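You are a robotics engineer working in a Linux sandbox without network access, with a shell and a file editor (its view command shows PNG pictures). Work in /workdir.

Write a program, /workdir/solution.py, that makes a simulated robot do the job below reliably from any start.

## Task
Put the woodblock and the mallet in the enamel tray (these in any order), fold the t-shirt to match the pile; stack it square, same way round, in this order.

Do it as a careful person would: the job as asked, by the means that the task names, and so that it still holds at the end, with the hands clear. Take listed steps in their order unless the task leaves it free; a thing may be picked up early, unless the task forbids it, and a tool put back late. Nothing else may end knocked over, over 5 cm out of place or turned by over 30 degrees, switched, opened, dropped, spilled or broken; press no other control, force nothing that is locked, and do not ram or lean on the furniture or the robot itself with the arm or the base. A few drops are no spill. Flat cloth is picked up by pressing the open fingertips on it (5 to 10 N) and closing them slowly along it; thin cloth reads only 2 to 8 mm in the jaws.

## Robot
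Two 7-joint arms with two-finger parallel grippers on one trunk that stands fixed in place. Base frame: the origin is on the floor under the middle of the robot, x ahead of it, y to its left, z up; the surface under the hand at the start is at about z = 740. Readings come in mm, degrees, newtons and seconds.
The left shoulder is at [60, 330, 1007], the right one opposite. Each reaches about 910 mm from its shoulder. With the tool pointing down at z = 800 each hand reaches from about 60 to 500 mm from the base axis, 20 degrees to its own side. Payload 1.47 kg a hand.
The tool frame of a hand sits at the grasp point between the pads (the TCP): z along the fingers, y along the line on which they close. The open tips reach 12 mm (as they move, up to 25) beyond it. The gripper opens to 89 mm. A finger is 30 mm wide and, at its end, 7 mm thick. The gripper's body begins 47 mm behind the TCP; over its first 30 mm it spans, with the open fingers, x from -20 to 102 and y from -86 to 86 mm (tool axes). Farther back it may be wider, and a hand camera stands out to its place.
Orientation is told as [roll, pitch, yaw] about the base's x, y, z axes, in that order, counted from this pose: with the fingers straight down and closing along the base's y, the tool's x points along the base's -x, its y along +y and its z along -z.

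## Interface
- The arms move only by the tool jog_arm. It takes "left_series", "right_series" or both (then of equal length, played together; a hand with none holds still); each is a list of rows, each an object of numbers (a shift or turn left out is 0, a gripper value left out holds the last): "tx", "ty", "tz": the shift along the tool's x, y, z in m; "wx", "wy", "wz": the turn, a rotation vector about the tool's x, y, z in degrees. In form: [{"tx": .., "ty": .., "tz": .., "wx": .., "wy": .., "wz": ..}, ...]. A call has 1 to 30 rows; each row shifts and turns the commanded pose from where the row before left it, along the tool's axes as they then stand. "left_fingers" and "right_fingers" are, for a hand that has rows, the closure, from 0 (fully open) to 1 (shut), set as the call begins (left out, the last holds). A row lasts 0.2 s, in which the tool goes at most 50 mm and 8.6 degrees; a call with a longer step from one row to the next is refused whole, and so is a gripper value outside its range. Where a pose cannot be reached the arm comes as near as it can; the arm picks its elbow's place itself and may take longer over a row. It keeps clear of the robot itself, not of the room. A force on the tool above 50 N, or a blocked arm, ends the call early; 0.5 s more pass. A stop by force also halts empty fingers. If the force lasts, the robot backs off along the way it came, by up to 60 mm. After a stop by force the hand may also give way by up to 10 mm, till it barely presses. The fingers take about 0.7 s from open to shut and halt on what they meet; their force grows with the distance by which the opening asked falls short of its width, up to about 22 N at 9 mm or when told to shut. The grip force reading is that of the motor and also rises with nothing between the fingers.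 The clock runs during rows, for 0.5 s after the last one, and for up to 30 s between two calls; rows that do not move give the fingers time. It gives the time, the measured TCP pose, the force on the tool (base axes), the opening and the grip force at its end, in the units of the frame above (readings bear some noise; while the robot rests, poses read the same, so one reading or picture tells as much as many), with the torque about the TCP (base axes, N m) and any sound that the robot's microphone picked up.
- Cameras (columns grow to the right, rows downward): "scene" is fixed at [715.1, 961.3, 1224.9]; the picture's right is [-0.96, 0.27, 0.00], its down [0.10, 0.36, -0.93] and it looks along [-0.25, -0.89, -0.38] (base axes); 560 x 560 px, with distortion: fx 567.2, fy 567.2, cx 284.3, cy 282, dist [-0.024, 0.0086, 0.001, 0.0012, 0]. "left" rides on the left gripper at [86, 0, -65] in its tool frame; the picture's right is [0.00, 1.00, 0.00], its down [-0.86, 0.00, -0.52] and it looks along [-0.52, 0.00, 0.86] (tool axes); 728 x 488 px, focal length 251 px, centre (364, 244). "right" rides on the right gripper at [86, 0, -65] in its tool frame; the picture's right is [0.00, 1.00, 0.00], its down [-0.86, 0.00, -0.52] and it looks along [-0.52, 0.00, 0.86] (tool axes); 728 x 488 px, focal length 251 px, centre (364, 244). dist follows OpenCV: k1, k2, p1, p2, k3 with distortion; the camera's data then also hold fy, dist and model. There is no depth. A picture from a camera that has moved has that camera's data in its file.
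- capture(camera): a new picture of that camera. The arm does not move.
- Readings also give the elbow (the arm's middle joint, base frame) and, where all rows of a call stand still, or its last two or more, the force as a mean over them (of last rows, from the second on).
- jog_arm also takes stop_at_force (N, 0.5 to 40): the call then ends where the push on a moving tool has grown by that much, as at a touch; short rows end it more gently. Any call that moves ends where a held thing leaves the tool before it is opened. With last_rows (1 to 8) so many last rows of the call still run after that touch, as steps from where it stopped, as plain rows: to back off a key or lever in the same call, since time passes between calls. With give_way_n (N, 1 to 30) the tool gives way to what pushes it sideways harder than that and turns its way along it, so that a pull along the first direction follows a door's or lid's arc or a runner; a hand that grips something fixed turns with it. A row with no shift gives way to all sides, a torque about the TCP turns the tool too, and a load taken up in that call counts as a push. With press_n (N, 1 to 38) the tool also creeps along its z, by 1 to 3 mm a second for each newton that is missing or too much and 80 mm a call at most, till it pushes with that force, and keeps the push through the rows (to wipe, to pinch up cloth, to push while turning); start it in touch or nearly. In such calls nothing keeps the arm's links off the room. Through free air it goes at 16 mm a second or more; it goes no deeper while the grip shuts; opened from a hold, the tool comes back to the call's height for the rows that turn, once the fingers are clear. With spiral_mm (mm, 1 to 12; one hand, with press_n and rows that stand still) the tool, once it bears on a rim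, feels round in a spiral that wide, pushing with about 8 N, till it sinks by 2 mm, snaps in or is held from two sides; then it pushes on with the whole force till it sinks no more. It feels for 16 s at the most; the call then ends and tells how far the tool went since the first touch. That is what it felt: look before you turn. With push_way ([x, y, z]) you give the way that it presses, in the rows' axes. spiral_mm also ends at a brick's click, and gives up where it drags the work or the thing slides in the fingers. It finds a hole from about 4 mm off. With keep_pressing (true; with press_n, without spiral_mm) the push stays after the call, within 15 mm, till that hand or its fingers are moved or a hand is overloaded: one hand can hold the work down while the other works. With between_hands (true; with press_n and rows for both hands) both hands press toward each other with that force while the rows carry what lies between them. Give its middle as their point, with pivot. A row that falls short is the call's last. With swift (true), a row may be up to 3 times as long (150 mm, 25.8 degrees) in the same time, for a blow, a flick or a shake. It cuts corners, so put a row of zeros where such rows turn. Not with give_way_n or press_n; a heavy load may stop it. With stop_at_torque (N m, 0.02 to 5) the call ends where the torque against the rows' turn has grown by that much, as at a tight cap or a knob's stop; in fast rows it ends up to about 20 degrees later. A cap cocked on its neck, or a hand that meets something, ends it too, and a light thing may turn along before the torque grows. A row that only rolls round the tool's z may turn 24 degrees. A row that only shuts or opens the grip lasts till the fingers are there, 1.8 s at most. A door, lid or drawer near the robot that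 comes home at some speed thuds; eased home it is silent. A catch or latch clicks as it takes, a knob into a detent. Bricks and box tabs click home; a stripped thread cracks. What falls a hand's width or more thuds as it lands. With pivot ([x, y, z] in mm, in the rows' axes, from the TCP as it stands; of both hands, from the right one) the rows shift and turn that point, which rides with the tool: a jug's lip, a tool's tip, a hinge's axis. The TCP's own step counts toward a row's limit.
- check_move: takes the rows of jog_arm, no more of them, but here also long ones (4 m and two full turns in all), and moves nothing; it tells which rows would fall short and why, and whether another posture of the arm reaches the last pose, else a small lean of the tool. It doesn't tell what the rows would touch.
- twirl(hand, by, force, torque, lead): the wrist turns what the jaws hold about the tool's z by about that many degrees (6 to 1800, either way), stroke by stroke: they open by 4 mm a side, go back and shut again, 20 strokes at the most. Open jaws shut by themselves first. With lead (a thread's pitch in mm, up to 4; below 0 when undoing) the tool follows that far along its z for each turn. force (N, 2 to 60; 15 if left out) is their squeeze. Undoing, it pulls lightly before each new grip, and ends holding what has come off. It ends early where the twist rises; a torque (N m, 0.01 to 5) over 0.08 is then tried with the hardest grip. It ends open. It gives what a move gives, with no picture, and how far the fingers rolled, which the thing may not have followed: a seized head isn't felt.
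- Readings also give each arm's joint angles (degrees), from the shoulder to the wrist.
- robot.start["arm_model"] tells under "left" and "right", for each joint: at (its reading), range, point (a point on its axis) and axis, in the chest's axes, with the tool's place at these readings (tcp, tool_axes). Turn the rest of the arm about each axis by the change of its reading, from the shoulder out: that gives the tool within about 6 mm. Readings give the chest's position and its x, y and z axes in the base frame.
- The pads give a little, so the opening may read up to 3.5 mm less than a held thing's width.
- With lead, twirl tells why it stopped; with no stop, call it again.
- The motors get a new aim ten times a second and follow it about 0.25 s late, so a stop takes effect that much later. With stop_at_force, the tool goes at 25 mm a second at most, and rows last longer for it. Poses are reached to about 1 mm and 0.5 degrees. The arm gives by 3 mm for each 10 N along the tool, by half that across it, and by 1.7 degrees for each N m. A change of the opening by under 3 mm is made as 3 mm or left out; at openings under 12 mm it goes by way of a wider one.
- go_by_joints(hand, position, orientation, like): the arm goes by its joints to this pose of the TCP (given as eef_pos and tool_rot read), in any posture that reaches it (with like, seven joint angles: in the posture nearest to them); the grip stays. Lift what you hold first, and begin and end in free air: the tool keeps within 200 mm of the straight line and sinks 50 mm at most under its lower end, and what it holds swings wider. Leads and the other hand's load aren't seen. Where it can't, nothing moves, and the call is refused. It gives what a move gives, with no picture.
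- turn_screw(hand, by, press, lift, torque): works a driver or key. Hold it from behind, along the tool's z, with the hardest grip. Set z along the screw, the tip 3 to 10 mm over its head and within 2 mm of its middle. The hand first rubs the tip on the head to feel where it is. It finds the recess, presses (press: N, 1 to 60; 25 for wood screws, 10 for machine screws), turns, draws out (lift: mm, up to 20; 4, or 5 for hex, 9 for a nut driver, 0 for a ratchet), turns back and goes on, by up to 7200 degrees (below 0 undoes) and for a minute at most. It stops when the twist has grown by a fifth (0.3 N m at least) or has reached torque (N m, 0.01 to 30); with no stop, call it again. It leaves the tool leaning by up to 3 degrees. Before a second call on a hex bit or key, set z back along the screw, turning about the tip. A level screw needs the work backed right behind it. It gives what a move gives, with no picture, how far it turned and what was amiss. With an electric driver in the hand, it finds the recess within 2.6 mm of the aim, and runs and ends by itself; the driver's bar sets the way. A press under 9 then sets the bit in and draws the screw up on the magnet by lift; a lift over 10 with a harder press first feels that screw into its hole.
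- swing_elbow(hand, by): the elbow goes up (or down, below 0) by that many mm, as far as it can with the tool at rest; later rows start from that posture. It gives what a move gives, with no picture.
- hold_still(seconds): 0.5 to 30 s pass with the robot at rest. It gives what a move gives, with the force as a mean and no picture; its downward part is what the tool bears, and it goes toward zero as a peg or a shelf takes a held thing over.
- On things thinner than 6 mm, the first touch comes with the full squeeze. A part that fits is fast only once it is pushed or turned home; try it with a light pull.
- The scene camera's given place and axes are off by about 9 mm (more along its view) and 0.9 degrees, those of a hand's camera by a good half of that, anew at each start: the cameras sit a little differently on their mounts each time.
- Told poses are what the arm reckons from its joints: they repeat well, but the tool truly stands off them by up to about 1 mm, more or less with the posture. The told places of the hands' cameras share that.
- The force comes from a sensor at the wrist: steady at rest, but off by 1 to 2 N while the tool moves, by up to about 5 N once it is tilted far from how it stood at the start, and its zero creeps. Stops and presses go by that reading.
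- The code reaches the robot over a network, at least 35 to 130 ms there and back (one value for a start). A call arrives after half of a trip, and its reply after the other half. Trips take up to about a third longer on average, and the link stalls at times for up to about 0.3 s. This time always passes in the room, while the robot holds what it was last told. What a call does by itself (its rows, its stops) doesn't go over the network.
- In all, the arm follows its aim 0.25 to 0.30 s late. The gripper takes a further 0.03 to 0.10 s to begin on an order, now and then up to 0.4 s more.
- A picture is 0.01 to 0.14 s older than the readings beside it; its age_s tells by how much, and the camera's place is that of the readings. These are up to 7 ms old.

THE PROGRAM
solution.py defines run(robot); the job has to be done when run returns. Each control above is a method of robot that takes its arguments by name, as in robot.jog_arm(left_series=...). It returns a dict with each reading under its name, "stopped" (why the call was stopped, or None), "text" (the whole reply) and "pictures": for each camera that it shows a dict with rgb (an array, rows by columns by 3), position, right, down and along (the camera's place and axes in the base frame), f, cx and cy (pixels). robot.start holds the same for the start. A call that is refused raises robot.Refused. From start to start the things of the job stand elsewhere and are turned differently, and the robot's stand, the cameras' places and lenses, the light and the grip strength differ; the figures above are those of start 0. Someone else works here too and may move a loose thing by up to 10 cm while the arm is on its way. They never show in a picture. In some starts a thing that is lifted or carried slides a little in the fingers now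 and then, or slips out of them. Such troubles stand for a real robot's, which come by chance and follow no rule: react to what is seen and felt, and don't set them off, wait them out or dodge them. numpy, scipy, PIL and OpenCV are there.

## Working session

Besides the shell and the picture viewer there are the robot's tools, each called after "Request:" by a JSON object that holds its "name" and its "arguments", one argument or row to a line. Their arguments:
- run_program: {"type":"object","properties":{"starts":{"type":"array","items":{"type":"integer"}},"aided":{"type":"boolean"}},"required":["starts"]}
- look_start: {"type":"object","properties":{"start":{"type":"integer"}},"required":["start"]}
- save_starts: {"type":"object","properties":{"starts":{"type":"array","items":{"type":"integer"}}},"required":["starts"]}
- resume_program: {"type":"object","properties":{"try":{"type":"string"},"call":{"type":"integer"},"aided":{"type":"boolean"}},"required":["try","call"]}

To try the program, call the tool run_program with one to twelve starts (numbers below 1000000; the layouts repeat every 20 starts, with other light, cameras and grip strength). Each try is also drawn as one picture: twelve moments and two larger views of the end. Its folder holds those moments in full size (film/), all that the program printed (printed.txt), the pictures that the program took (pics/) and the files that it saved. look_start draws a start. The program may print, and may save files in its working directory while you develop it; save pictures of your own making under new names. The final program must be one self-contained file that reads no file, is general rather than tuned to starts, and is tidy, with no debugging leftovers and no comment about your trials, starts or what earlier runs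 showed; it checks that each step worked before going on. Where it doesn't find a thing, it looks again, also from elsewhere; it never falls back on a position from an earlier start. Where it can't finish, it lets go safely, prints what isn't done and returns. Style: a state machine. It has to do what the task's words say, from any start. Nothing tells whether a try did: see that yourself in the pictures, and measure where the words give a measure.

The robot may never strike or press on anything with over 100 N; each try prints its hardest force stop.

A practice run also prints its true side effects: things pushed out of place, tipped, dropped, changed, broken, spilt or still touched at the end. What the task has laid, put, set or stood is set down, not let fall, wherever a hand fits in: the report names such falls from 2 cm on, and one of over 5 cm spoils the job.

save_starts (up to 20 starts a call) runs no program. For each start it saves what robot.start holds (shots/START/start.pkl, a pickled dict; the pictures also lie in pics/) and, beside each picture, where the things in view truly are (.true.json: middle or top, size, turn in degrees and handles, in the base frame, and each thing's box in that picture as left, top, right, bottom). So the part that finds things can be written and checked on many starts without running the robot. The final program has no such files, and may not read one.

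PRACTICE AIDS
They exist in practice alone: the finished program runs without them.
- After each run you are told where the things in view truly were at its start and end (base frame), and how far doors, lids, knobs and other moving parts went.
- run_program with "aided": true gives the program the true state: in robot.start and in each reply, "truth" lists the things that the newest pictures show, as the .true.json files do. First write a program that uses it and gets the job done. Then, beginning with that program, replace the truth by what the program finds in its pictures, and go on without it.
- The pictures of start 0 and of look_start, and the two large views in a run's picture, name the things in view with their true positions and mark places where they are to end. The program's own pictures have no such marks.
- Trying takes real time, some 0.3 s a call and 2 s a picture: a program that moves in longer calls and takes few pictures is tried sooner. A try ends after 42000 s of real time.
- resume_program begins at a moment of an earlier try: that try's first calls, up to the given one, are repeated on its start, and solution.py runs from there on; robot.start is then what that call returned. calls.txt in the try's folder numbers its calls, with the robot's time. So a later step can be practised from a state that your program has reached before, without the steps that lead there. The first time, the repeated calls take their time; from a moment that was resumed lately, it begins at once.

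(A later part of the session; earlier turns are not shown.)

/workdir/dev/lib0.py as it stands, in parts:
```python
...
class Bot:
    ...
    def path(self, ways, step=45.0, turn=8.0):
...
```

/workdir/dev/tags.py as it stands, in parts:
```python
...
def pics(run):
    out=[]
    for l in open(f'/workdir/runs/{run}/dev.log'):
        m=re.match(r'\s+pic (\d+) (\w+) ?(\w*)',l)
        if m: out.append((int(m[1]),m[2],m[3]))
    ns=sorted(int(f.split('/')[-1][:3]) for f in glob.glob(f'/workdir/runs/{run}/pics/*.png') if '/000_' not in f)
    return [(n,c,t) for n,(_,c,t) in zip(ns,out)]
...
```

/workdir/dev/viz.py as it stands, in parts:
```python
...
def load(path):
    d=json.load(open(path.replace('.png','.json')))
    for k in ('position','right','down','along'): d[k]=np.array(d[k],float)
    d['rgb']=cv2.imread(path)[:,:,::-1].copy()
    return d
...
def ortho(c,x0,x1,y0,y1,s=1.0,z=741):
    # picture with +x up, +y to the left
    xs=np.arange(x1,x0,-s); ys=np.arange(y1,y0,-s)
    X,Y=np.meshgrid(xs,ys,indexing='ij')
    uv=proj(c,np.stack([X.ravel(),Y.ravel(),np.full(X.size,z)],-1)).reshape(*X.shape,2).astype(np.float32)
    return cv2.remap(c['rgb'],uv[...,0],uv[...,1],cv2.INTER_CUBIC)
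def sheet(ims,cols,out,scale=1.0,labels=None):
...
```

```bash
cd /workdir; cp dev/job.py old/job_011.py; cp dev/vision.py old/vision_011.py
for s in 70 73; do echo "--- $s"; awk '/^== choose_lane/{exit} {print}' runs/011_start$s/dev.log | grep -v "pic " | sed -E "s/ e\[[-0-9,]*\]//g; s/ r:\[.*//; s/'name': 'tray', //; s/'size[^]]*\], //; s/np\.//g; s/\.0//g" | head -42 | cut -c1-210; done
```

```text
--- 70
layout 10
== survey
   error {'left': [-4.8, 1.3, 2.4], 'right': [-2, 3.6, 0]} edge 256 heap [507.  89.]
== check_tools
   tray [414. 515.] -6 {'top': [415, 513, 744], 'yaw': -96} {'woodblock': ([350, 342], False_), 'mallet': ([576, 268], False_)}
== put_away
   tool woodblock [347. 339.] 104 [[347, 340, 765], 14]
[  119| 31.8] woodblock l:[347,339,766,104,0,0] F[0,0,0] w19.9
   STOP left [372 551 809 174   0   0] [365 481 809 128   0   0] stopped in row 11 (left hand): the held thing left the tool; the commanded pose is now the
== check_tools
   tray [414. 515.] -6 {'top': [415, 513, 744], 'yaw': -96} {'woodblock': ([375, 484], False_), 'mallet': ([576, 268], False_)}
== put_away
   tool woodblock [374. 483.] 108 [[374, 487, 780], 20]
[  189| 52.6] woodblock l:[374,483,767,108,0,0] F[0,0,0] w55.2
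MISHAP the handle is not in the fingers
[  189| 52.6] mishap    l:[374,483,767,108,0,0] F[0,0,0] w55.2
== check_tools
   tray [414. 515.] -6 {'top': [415, 513, 744], 'yaw': -96} {'woodblock': ([373, 484], False_), 'mallet': ([575, 268], False_)}
== put_away
   tool woodblock [373. 484.] 106 [[373, 487, 780], 17]
[  248| 72.5] woodblock l:[373,483,767,106,0,0] F[0,0,0] w0
MISHAP the handle is not in the fingers
[  248| 72.5] mishap    l:[373,483,767,106,0,0] F[0,0,0] w0
== check_tools
   tray [414. 517.] -6 {'top': [415, 513, 744], 'yaw': -96} {'woodblock': ([430, 524], True_), 'mallet': ([575, 268], False_)}
== put_away
   tool mallet [579. 264.] 43 [[578, 265, 760], -46]
[  308| 93.5] mallet    l:[591,275,743,223,0,0] F[0,0,0] w19.9
   STOP left [433 547 741 174   0   0] [433 547 768 174   0   0] stopped in row 7 (left hand): the force on the tool changed by as much as was asked; the c
[  337|100.2] set       l:[434,547,769,174,0,0] F[0,0,1] w19.9
   STOP left [433 547 741 174   0   0] [434 547 768 174   0   0] stopped in row 3 (left hand): the force on the tool changed by as much as was asked; the c
[  342|101.3] set       l:[434,547,769,174,0,0] F[-1,0,1] w19.9
   STOP left [591 275 741 223   0   0] [589 274 743 222   0   0] stopped in row 12 (left hand): the force on the tool changed by as much as was asked; the 
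[  374|109.3] set       l:[589,274,744,222,0,0] F[0,0,0] w19.9
== check_tools
   tray [417. 569.] -6 {'top': [416, 566, 744], 'yaw': -95} {'woodblock': ([409, 593], True_), 'mallet': ([574, 266], False_)}
== put_away
   tool mallet [578. 261.] 42 [[577, 263, 760], -47]
[  437|128.1] mallet    l:[590,272,744,222,0,0] F[0,0,0] w19.9
   STOP left [430 535 741 174   0   0] [429 535 764 174   0   0] stopped in row 8 (left hand): the force on the tool changed by as much as was asked; the c
[  467|135.1] set       l:[429,534,763,174,0,0] F[0,0,-1] w19.9
   STOP left [429 535 741 174   0   0] [430 534 760 174   0   0] stopped in row 3 (left hand): the force on the tool changed by as much as was asked; the c
--- 73
layout 13
== survey
   error {'left': [-1.8, -2.6, 4.7], 'right': [-1.1, -3.4, 0]} edge 252 heap [483.  14.]
== check_tools
   tray [472. 483.] 12 {'top': [473, 481, 744], 'yaw': -78} {'woodblock': ([382, 242], False_), 'mallet': ([495, 263], False_)}
== put_away
   tool woodblock [381. 238.] 59 [[380, 238, 765], -31]
[  102| 32] woodblock l:[380,238,767,239,0,0] F[0,0,0] w20
   STOP left [422 505 764 192   0   0] [422 505 771 192   0   0] stopped in row 12 (left hand): the force on the tool changed by as much as was asked; the 
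[  135| 39.3] set       l:[422,505,771,192,0,0] F[0,0,0] w20
== check_tools
   tray [472. 483.] 12 {'top': [473, 481, 744], 'yaw': -78} {'woodblock': ([421, 509], True_), 'mallet': ([495, 263], False_)}
== put_away
   tool mallet [496. 261.] -102 [[495, 261, 760], 168]
[  188| 57.3] mallet    l:[493,245,744,258,0,0] F[0,0,1] w20
   STOP left [463 449 741 192   0   0] [463 448 760 192   0   0] stopped in row 9 (left hand): the force on the tool changed by as much as was asked; the c
[  210| 64.1] set       l:[463,448,760,192,0,0] F[0,0,0] w20.3
   STOP left [463 448 741 192   0   0] [463 449 757 192   0   0] stopped in row 4 (left hand): the force on the tool changed by as much as was asked; the c
[  215| 65.4] set       l:[463,449,757,192,0,0] F[0,0,1] w20.3
   STOP left [493 245 786 258   0   0] [478 381 786 194   0   0] stopped in row 5 (left hand): the held thing left the tool; the commanded pose is now the 
== check_tools
   tray [467. 549.] 4 {'top': [467, 547, 744], 'yaw': -85} {'woodblock': ([420, 577], True_), 'mallet': ([498, 429], False_)}
== put_away
   tool mallet [497. 429.] 174 [[498, 428, 760], 84]
[  281| 86.4] mallet    l:[481,430,743,174,0,0] F[0,0,0] w20
   STOP left [453 516 741 184   0   0] [453 516 747 184   0   0] stopped in row 12 (left hand): the force on the tool changed by as much as was asked; the 
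[  302| 91.6] set       l:[454,516,747,184,0,0] F[1,0,1] w20
== check_tools
   tray [467. 549.] 4 {'top': [467, 547, 744], 'yaw': -85} {'woodblock': ([420, 580], True_), 'mallet': ([471, 518], True_)}
```

```bash
cd /workdir; cat > dev/tl.py <<'EOF'
"""tl.py RUN first count: tool-stage pictures"""
import sys; sys.path.insert(0,'/workdir/dev')
from tags import *
T=[];L=[]
for spec in sys.argv[1:]:
    r,a,b=spec.split(':')
    for n,c,t in [p for p in pics(r) if p[1]=='left' and p[2] in('check_tools','put_away')][int(a):int(b)]:
        d=load(f'/workdir/runs/{r}/pics/{n:03d}_{c}.png'); x,y=d['position'][:2]
        im=ortho(d,260,660,200,680,1.35,760); T.append(np.clip(im*(235/np.percentile(im,99)),0,255).astype(np.uint8)); L.append(f'{r[9:]}:{n} {t}')
sheet(T,4,'/tmp/seq.png',labels=L)
EOF
python3 dev/tl.py 011_start70:2:10 011_start73:2:6; grep -hE "\] set|STOP left" runs/01[01]_start*/dev.log | grep -E "\] set" | sed -E 's/.*l:\[([-0-9]+),([-0-9]+),([0-9]+),.*w([0-9.]+) e.*r:.*/\3/' | sort | uniq -c; grep -c "held thing left" runs/0{08,09,10,11}_start*/dev.log | grep -v ":0" | head -40
```

```text
     15 744
      1 745
     10 747
     13 748
      1 757
      6 760
      7 761
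      1 762
      5 763
      5 767
      7 768
      2 769
      7 770
     13 771
      1 772
      1 773
      2 775
      2 778
runs/008_start32/dev.log:1
runs/009_start22/dev.log:1
runs/009_start33/dev.log:1
runs/009_start34/dev.log:1
runs/009_start36/dev.log:1
runs/009_start37/dev.log:1
runs/009_start46/dev.log:1
runs/009_start51/dev.log:1
runs/010_start60/dev.log:1
runs/010_start61/dev.log:1
runs/010_start65/dev.log:1
runs/010_start67/dev.log:1
runs/010_start72/dev.log:1
runs/010_start77/dev.log:1
runs/011_start62/dev.log:1
runs/011_start70/dev.log:3
runs/011_start71/dev.log:1
runs/011_start73/dev.log:1
runs/011_start76/dev.log:1
runs/011_start79/dev.log:1
runs/011_start86/dev.log:1
runs/011_start89/dev.log:1
```

View /tmp/seq.png

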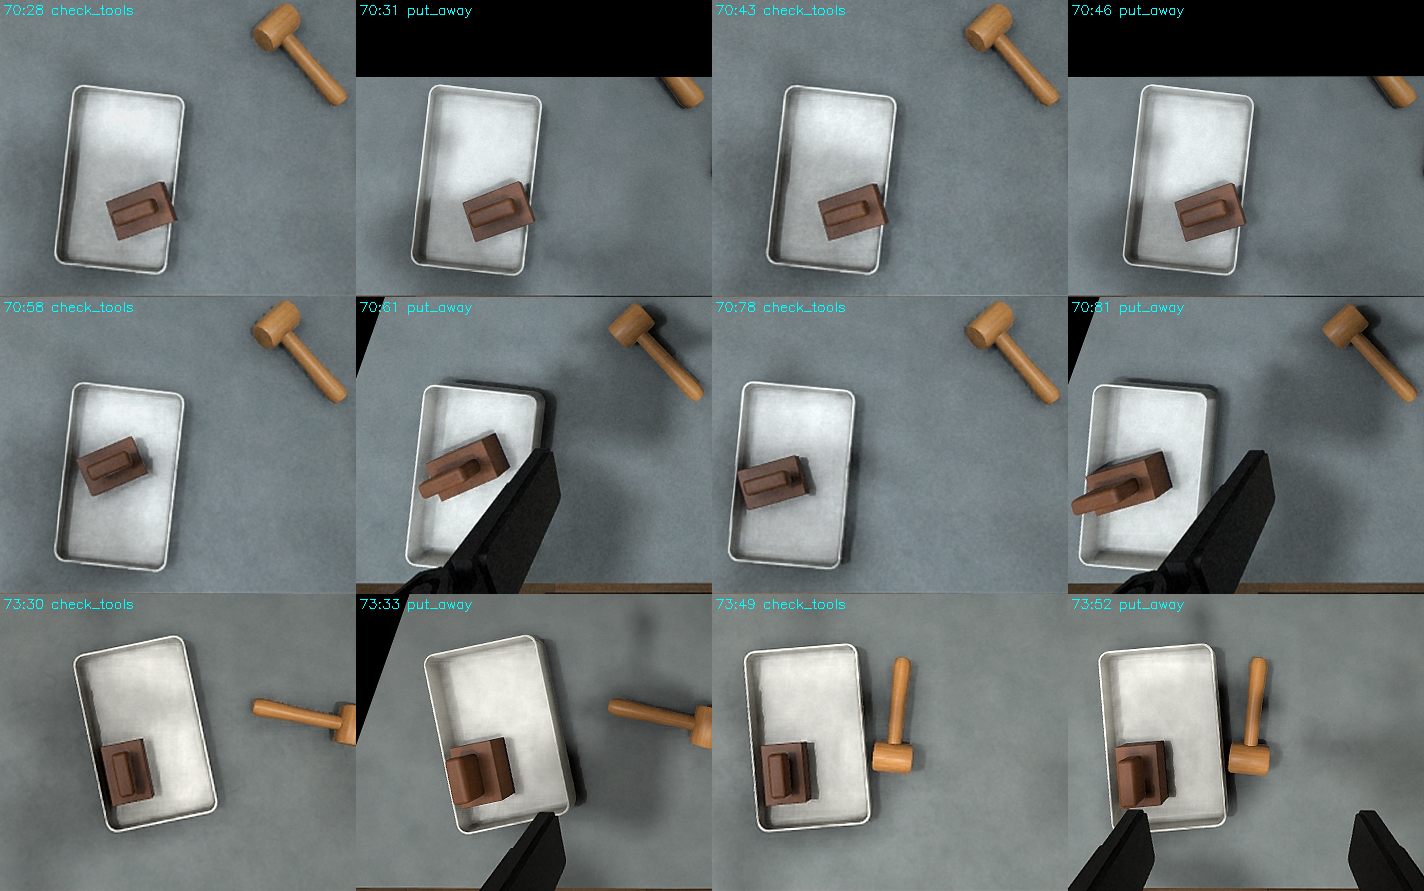

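```bash
cd /workdir
python3 dev/res.py 011; for s in 62 71 73 74 76 78 79 86 89 95 97; do echo "$s L$((s%20%3)) top: $(grep -E 'truth (pat|end)' runs/011_start$s/dev.log | sed -E 's/.* top ([0-9]+).*/\1/' | tr '\n' ' ') $(grep -E 'MISHAP|SHORT|REFUSED' runs/011_start$s/dev.log | cut -c1-90 | tr '\n' ';') $(grep '^==' runs/011_start$s/dev.log | cut -c4- | tr '\n' ' ' | sed 's/check_//g; s/.*choose_lane//; s/fold_//g; s/sides//g; s/inspect//g; s/  */ /g')"; done; python3 dev/tags.py 011 62,71,73,74,76,78,79,86,89,95,97 end size=340 cols=4
```

```text
62 half 4.1/3.7 T 10.0/8.1 | u -111 116 L 100 94 93 92 R -93 -94 -94 -94 fold -101 -111 sh 108 102 | est 1,-2,0 yaw 11 top 814
011_start70 no end {}
71 half 4.5/3.5 T 8.0/7.7 | u -113 119 L 89 89 89 90 R -101 -101 -93 -90 fold -108 -107 sh 101 110 | est 1,-1,0 yaw -2 top 818
73 half 2.9/4.3 T 9.3/8.1 | u -115 115 L 101 97 99 98 R -98 -102 -99 -95 fold -108 -110 sh 98 103 | est 0,-1,1 yaw -4 top 816
74 half 2.4/3.6 7.1/4.8 T 7.1/9.5 | u -116 115 L 93 92 91 83 R -96 -99 -100 -100 fold -102 -115 sh 89 102 | est -1,1,-1 yaw 5 top 817
76 half 4.8/3.5 T 8.8/9.5 | u -115 115 L 109 106 105 101 R -86 -91 -98 -88 fold -101 -115 sh 105 99 | est 1,1,-2 yaw 3 top 816
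78 half 5.2/6.6 T 7.7/7.7 | u -113 117 L 92 91 88 86 R -100 -100 -95 -91 fold -107 -109 sh 101 107 | est -1,1,0 yaw 11 top 820
79 half 5.2/4.4 T 8.1/8.1 | u -124 119 L 105 102 102 101 R -96 -98 -91 -85 fold -116 -121 sh 112 107 | est -1,-0,-1 yaw -13 top 818
86 half 6.4/2.8 T 8.0/8.4 | u -114 117 L 95 93 94 92 R -99 -100 -97 -94 fold -109 -111 sh 101 107 | est 0,-2,1 yaw -1 top 817
89 half 5.2/3.2 T 8.0/8.0 | u -119 116 L 107 102 105 106 R -89 -91 -88 -84 fold -107 -119 sh 101 103 | est 0,3,-1 yaw 1 top 818
95 half 6.7/7.2 T 8.3/8.8 | u -129 127 L 114 111 110 107 R -117 -113 -108 -93 fold -121 -127 sh 112 114 | est -1,2,0 yaw 23 top 820
97 half 3.4/4.6 T 7.2/8.0 | u -118 113 L 97 96 93 86 R -89 -97 -106 -109 fold -106 -117 sh 88 102 | est -2,1,-1 yaw 16 top 824
62 L2 top: 823 815 814 814    open_by_tips lay_by_hem sleeve corner sleeve corner half packet turn_round packet stack stack 
71 L2 top: 829 821 818 818    open_by_tips lay_by_hem sleeve corner sleeve corner half packet turn_round packet stack stack 
73 L1 top: 825 818 816 816    open_by_tips lay_by_hem sleeve corner sleeve corner half packet turn_round packet stack stack 
74 L2 top: 823 817 817 817  MISHAP too little cloth in the fingers;  open_by_tips lay_by_hem sleeve corner sleeve corner half half packet turn_round packet stack stack 
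76 L1 top: 818 817 816 816    open_by_tips lay_by_hem sleeve corner sleeve corner half packet turn_round packet stack stack 
78 L0 top: 827 820 820 820    open_by_tips lay_by_hem sleeve corner sleeve corner half packet stack stack 
79 L1 top: 827 820 818 818    open_by_tips lay_by_hem sleeve corner sleeve corner half packet turn_round packet stack stack 
86 L0 top: 824 817 817 817    open_by_tips lay_by_hem sleeve corner sleeve corner half packet turn_round packet stack stack 
89 L0 top: 818 818 818 818  MISHAP something is under the fingers;  open_by_tips lay_by_hem sleeve corner sleeve corner half packet turn_round packet stack stack 
95 L0 top: 823 819 820 820    open_by_tips lay_by_hem sleeve corner sleeve corner half packet stack stack 
97 L2 top: 824 823 824 824    open_by_tips lay_by_hem sleeve corner sleeve corner half packet turn_round packet stack stack 
```

View /tmp/seq.png

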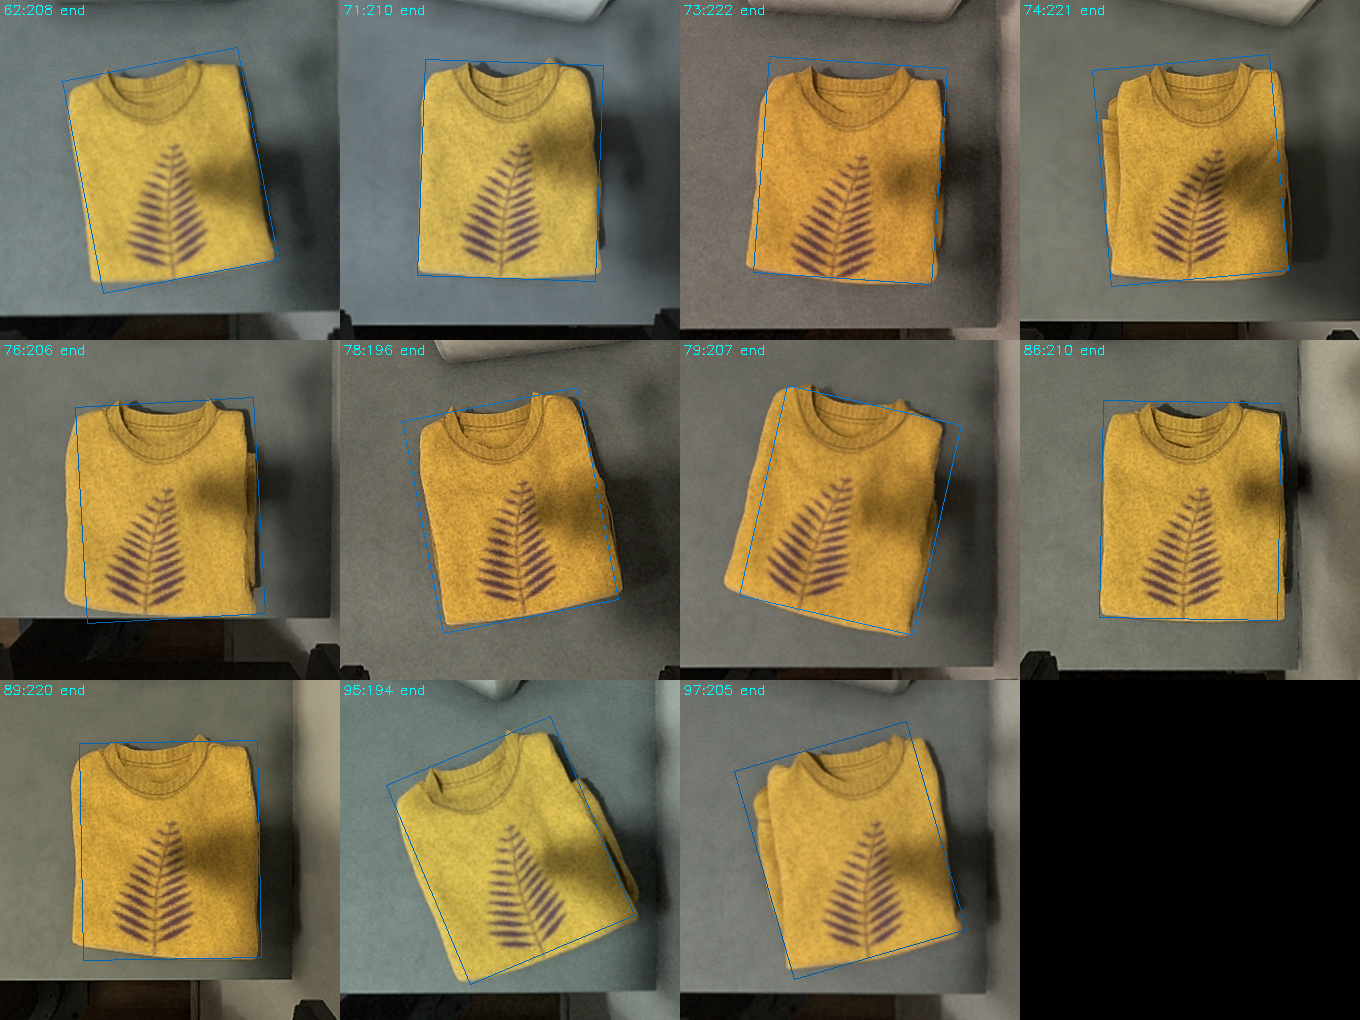

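```bash
cd /workdir; wc -l dev/motion.py dev/vision.py dev/job.py dev/devlog.py; cat dev/build.sh; cat dev/ed.py; cat dev/devlog.py
```

```text
  254 dev/motion.py
  282 dev/vision.py
  547 dev/job.py
   57 dev/devlog.py
 1140 total
cd /workdir; cat dev/devlog.py dev/motion.py dev/vision.py dev/job.py > solution.py
class Ed:
    def __init__(s,path): s.path=path; s.s=open(path).read()
    def rep(s,a,b,n=1):
        assert s.s.count(a)==n,(s.s.count(a),a); s.s=s.s.replace(a,b)
    def swap(s,start,end,new):
        i=s.s.index(start); j=s.s.index(end,i) if end else len(s.s); s.s=s.s[:i]+new+s.s[j:]
    def save(s): open(s.path,'w').write(s.s)
import time
T0 = time.time()
TRUTH = {}
robot_layout = []


def log(*a):
    with open("dev.log", "a") as f:
        print(*a, file=f)


def say(a, tag):
    r = a.last
    log(f"[{time.time()-T0:5.0f}|{r['time']:5.1f}] {tag:9s}", *[f"{h[0]}:{np.round(a.measured(h)).astype(int).tolist()} F{np.round(a.force(h)).astype(int).tolist()} w{a.width(h)} e{np.round(r[h+'_elbow'][1:]).astype(int).tolist()}".replace(", ", ",") for h in HANDS])


def told(r, tag):
    for t in r.get("truth", []):
        TRUTH[t["name"] + ("0" if "folded" in t["name"] and t["centre"][2] < 760 else "")] = t
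        if t["name"] == "yellow t-shirt" and tag:
            log("   truth", tag, "own", str(np.array(t["own_corners"] + [t["neck"]]).astype(int).tolist()).replace(", ", ","), "top", t["top_z"], "rect", str(np.array(t["corners"])[:, :2].astype(int).tolist()).replace(", ", ","))


MALLETS = {0: (620, 209), 1: (529, 252), 2: (609, 206), 3: (475, 303), 4: (636, 159), 5: (525, 239), 6: (545, 320), 7: (466, 239), 8: (512, 154), 9: (573, 206), 10: (578, 264), 11: (419, 262), 12: (623, 343), 13: (495, 261), 14: (651, 172), 15: (486, 243), 16: (524, 305), 17: (494, 291), 18: (478, 352), 19: (563, 204)}


class Counting:
    def __init__(self, robot):
        self.robot, self.start, self.Refused, self.n, self.tag = robot, robot.start, robot.Refused, 0, ""

    def __getattr__(self, name):
        def call(**k):
            self.n += 1
            return getattr(self.robot, name)(**k)
        return call

    def enter(self, state):
        log("==", state)
        self.tag = dict(check_sides="sides", check_packet="packet", check_stack="end", choose_lane="pile", stack="pile").get(state, state)

    def capture(self, camera, tag=None):
        self.n += 1
        tag = tag or self.tag
        r = self.robot.capture(camera=camera)
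        log(f"   pic {self.n} {camera} {tag}")
        told(r, tag if tag == "pat" or camera != "scene" and tag in ("inspect", "sides", "packet", "end") else "")
        return r

    snap = capture


def layout():
    if "mallet" not in TRUTH:
        return None
    return min(MALLETS, key=lambda k: np.linalg.norm(np.array(MALLETS[k]) - TRUTH["mallet"]["centre"][:2]))
```

```bash
cd /workdir; cat dev/motion.py
```

```text
import numpy as np
import cv2
from scipy.spatial.transform import Rotation

HANDS = ("left", "right")
SIDE = {"left": 1.0, "right": -1.0}
SHOULDER = {hand: np.array([60.0, 330.0 * SIDE[hand], 1007.0]) for hand in HANDS}
CAMERA = np.array([86.0, 0.0, -65.0])
TABLE = 740.0
TIP = 25.0
GIVE = 0.45
WRIST_REACH = (200.0, 618.0)
DOWN = np.diag([-1.0, 1.0, -1.0])


def unit(v):
    return np.asarray(v, float) / max(np.linalg.norm(v), 1e-9)


def heading(v):
    return float(np.degrees(np.arctan2(v[1], v[0])))


def towards(angle):
    return np.array([np.cos(np.radians(angle)), np.sin(np.radians(angle))])


def across(v):
    return np.array([-v[1], v[0]], float)


def near_angle(angle, to, period=360.0):
    return to + (angle - to + period / 2) % period - period / 2


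def turned_by(axis, angle):
    return cv2.Rodrigues(unit(axis) * np.radians(angle))[0]


def pose(xy, z, yaw, lean=(0.0, 0.0)):
    """Place of the shut fingertips, turn about the vertical, and the way the fingers lean (degrees)."""
    return np.array([xy[0], xy[1], z, yaw, lean[0], lean[1]], float)


def shifted(p, xy=(0.0, 0.0), z=0.0):
    return p + np.array([xy[0], xy[1], z, 0, 0, 0])


def tool_frame(p):
    axes = turned_by((p[5], -p[4], 0), np.hypot(p[4], p[5])) @ turned_by((0, 0, 1), p[3]) @ DOWN
    return p[:3] - TIP * axes[:, 2], axes


def wrist_distance(hand, p):
    down = tool_frame(p)[1][:, 2]
    flange = p[:3] - 272 * down - SHOULDER[hand]
    forearm = unit(flange) + (0, 0, -0.5)
    return np.linalg.norm(flange - 76 * unit(forearm - down * (down @ forearm)))


def within_reach(hand, p, level=False):
    """The pose with its fingers leaning as much as the arm needs to get there; with `level`, both alike."""
    way = unit(p[:2] - SHOULDER[hand][:2])
    if level and abs(way @ towards(p[3])) > 0.4:
        way = towards(p[3]) * np.sign(way @ towards(p[3]))
    for _ in range(60):
        lean, distance = p[4:] @ way, wrist_distance(hand, p)
        if distance > WRIST_REACH[1] + max(0, lean - 30) and lean < 52:
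            p = pose(p, p[2], p[3], p[4:] + way)
        elif distance < WRIST_REACH[0] and lean > -25:
            p = pose(p, p[2], p[3], p[4:] - way)
        else:
            break
    return p


def overhang(p, width):
    """How far the lowest corner of fingers this far open lies under the place of the pose."""
    tilt = np.abs(tool_frame(p)[1][2])
    drawn_back = 55 - np.sqrt(55 ** 2 - max(0, width / 2 - 8) ** 2)
    return tilt[0] * 15 + tilt[1] * (width / 2 + 5) - tilt[2] * drawn_back


def viewing(eye, yaw):
    """The pose that puts a hand's camera at `eye`, looking nearly straight down."""
    p = pose((0, 0), 0, yaw, -17 * towards(yaw))
    place, axes = tool_frame(p)
    p[:3] = np.asarray(eye) - place - axes @ CAMERA
    return p


def pair(middle, half, z, yaw, lean=(0.0, 0.0), angle=90.0):
    """Mirrored poses on a line at `angle`; `lean` tilts the left and the right wrist outward."""
    way = towards(angle)
    return {h: pose(middle + SIDE[h] * half * way, z, angle - 90 + SIDE[h] * yaw, -SIDE[h] * tilt * way)
            for h, tilt in zip(HANDS, lean)}


def chain(stops):
    stops = list(stops)
    return {h: [stop[h] for stop in stops] for h in stops[0]}


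class Linkage:
    """The joints of one arm, to foresee which posture keeps it within its limits and off the wall."""

    def __init__(self, hand, model):
        self.hand = hand
        self.at, self.points, self.hinges, self.tcp = (np.array(model[k], float) for k in ("at", "point", "axis", "tcp"))
        self.axes, self.range = np.array(model["tool_axes"]).T, np.array(model["range"]).T

    def placed(self, joints):
        """The tool's place and axes, and the joints' places and axes."""
        turn, shift, points, hinges = np.eye(3), np.array([0.0, 0.0, SHOULDER[self.hand][2]]), [], []
        for point, hinge, angle in zip(self.points, self.hinges, joints - self.at):
            points.append(turn @ point + shift)
            hinges.append(turn @ hinge)
            step = turned_by(hinges[-1], angle)
            turn, shift = step @ turn, step @ (shift - points[-1]) + points[-1]
        return turn @ self.tcp + shift, turn @ self.axes, np.array(points), np.array(hinges)

    def moved(self, joints, p, rounds=1, free=1.0):
        """The joint angles that bring the tool to a pose with the least change of the free ones."""
        place, axes = tool_frame(p)
        for _ in range(rounds):
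            tcp, tool_axes, points, hinges = self.placed(joints)
            rates = np.vstack([np.cross(hinges, tcp - points).T / 1000, hinges.T]) * free
            miss = np.r_[(place - tcp) / 1000, cv2.Rodrigues(axes @ tool_axes.T)[0].ravel()]
            change = np.degrees(rates.T @ np.linalg.solve(rates @ rates.T + 1e-5 * np.eye(6), miss))
            joints = joints + change / max(1, np.abs(change).max() / 25)
        return joints

    def strain(self, joints, wall):
        points, hinges = self.placed(joints)[2:]
        forearm = points[3] + 90 * SIDE[self.hand] * np.sign(self.hinges[3][1]) * hinges[3]
        spare = np.minimum(joints - self.range[0], self.range[1] - joints).min()
        return max(0, wall + 110 - forearm[1]) + 3 * max(0, 12 - spare)

    def posture(self, now, path, wall):
        """The best joint angles at the start of a path, coming from those of `now`."""
        place, axes = tool_frame(path[0])
        bearing = heading(place[:2] - 200 * axes[:2, 2] - SHOULDER[self.hand][:2])
        roll = SIDE[self.hand] * (path[0][3] - bearing) - 180
        best = (np.inf, None)
        for twist in (0, 15, -15, 30, -30, 45, -45, 65, -65):
            if best[0] < abs(twist) / 5:
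                break
            guess = np.array([-SIDE[self.hand] * bearing - twist, 10, twist, 110, 0, 80, roll])
            ways = [self.moved(guess, path[0], 12, np.arange(7) != 2)]
            for p in path[1:]:
                ways.append(self.moved(ways[-1], p))
            ways += [now + share * (ways[0] - now) for share in (0.3, 0.5, 0.7)]
            miss = np.linalg.norm(self.placed(ways[0])[0] - place)
            best = min(best, (max(self.strain(q, wall) for q in ways) + abs(twist) / 5 + miss, ways[0]), key=lambda b: b[0])
        return best[1]


class Arms:
    """Moves the hands through poses given in the base frame."""

    def __init__(self, robot):
        self.robot = robot
        self.last = robot.start
        self.linkage = {h: Linkage(h, robot.start["arm_model"][h]) for h in HANDS}
        self.wall = -515.0
        self.aim = {h: self.measured(h, 0.0) for h in HANDS}

    def measured(self, hand, yaw_near=None):
        axes = Rotation.from_euler("xyz", self.last[hand + "_tool_rot"], degrees=True).as_matrix() @ DOWN
        z = axes[:, 2]
        tilt = np.degrees(np.arccos(np.clip(-z[2], -1, 1)))
        upright = turned_by((-z[1], z[0], 0), tilt) @ axes
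        yaw = near_angle(heading(-upright[:2, 0]), self.aim[hand][3] if yaw_near is None else yaw_near)
        tip = np.array(self.last[hand + "_eef_pos"]) + TIP * z
        return pose(tip, tip[2], yaw, unit(z[:2]) * tilt)

    def force(self, hand):
        return np.array(self.last[hand + "_wrist_force"], float)

    def width(self, hand):
        return self.last[hand + "_grip_width"]

    def raised(self, hand, by):
        return shifted(self.aim[hand], z=by)

    def arrived(self, hand, goal, crept=False):
        """Notes where a call has left the hand; true if that is at its goal."""
        stopped = bool(self.last["stopped"])
        seen = self.measured(hand, self.aim[hand][3] if stopped else goal[3])
        seen[:3] -= GIVE * self.force(hand)
        load = np.linalg.norm(self.force(hand))
        short = np.linalg.norm(seen[:3] - goal[:3]) > 6 + 0.8 * load or np.abs(seen[3:] - goal[3:]).max() > 4 + 0.3 * load
        self.aim[hand] = seen if stopped or short or crept else goal
        if short or stopped: log("   SHORT" if not stopped else "   STOP", hand, np.round(goal).astype(int), np.round(seen).astype(int), str(self.last["stopped"] or self.last["text"])[:90].replace("\n", " "))  #DEV
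        return not stopped and (crept or not short)

    @staticmethod
    def steps(at, ways, step):
        """Cuts the ways into rows that the robot accepts; all hands pass their waypoints together."""
        out = {h: [] for h in ways}
        for stops in zip(*ways.values()):
            to = {h: within_reach(h, p) for h, p in zip(ways, stops)}
            count = 1
            for h in ways:
                d = to[h] - at[h]
                shift = np.linalg.norm(d[:3]) + TIP * np.radians(np.linalg.norm(d[4:]))
                count = max(count, int(np.ceil(shift / step)), int(np.ceil(np.linalg.norm(d[3:]) / 7.4)))
            for h in ways:
                out[h] += [at[h] + (to[h] - at[h]) * i / count for i in range(1, count + 1)]
            at = to
        return out

    def rows(self, hand, poses):
        place, axes = tool_frame(self.aim[hand])
        out = []
        for p in poses:
            to, to_axes = tool_frame(p)
            shift = axes.T @ (to - place) / 1000
            spin = Rotation.from_matrix(axes.T @ to_axes).as_rotvec(degrees=True)
            out.append(dict(zip(("tx", "ty", "tz", "wx", "wy", "wz"), map(float, (*shift, *spin)))))
            place, axes = to, to_axes
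        return out

    def go(self, ways, widths=None, step=48.0, **options):
        """Follows the waypoints of one or both hands. True if nothing stopped them and all arrived."""
        path = self.steps(self.aim, {h: np.atleast_2d(w) for h, w in ways.items()}, step)
        for first in range(0, max(map(len, path.values())), 30):
            part = {h: p[first:first + 30] for h, p in path.items()}
            call = {h + "_series": self.rows(h, p) for h, p in part.items()}
            call.update({h + "_fingers": float(np.clip(1 - w / 89, 0, 1)) for h, w in (widths or {}).items()})
            self.last = self.robot.jog_arm(**call, **options)
            if not all([self.arrived(h, p[-1], "press_n" in options) for h, p in part.items()]):
                return False
        return True

    def fingers(self, widths):
        return self.go({h: self.aim[h] for h in widths}, widths)

    def travel(self, hand, p, then=()):
        """Takes a hand through free air to a new pose, in a posture that suits the way it `then` goes."""
        p = within_reach(hand, p)
        if np.abs(p - self.aim[hand]).max() < 1:
            return True
        place, axes = tool_frame(p)
        turn = Rotation.from_matrix(axes @ DOWN).as_euler("xyz", degrees=True)
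        path = [p] + self.steps({hand: p}, {hand: then}, 48)[hand]
        joints = self.linkage[hand].posture(np.array(self.last[hand + "_joint angles"]), path, self.wall)
        try:
            self.last = self.robot.go_by_joints(hand=hand, position=place.tolist(), orientation=turn.tolist(), like=joints.tolist())
            log("      like", hand, np.round(joints).astype(int).tolist(), "off", np.round(self.last[hand + "_joint angles"] - joints).astype(int).tolist()) if np.abs(self.last[hand + "_joint angles"] - joints).max() > 4 else 0  #DEV
        except self.robot.Refused as refusal:
            log("   REFUSED", hand, np.round(self.aim[hand]).astype(int), np.round(p).astype(int), refusal)  #DEV
            return self.go({hand: p})
        return self.arrived(hand, p)
```

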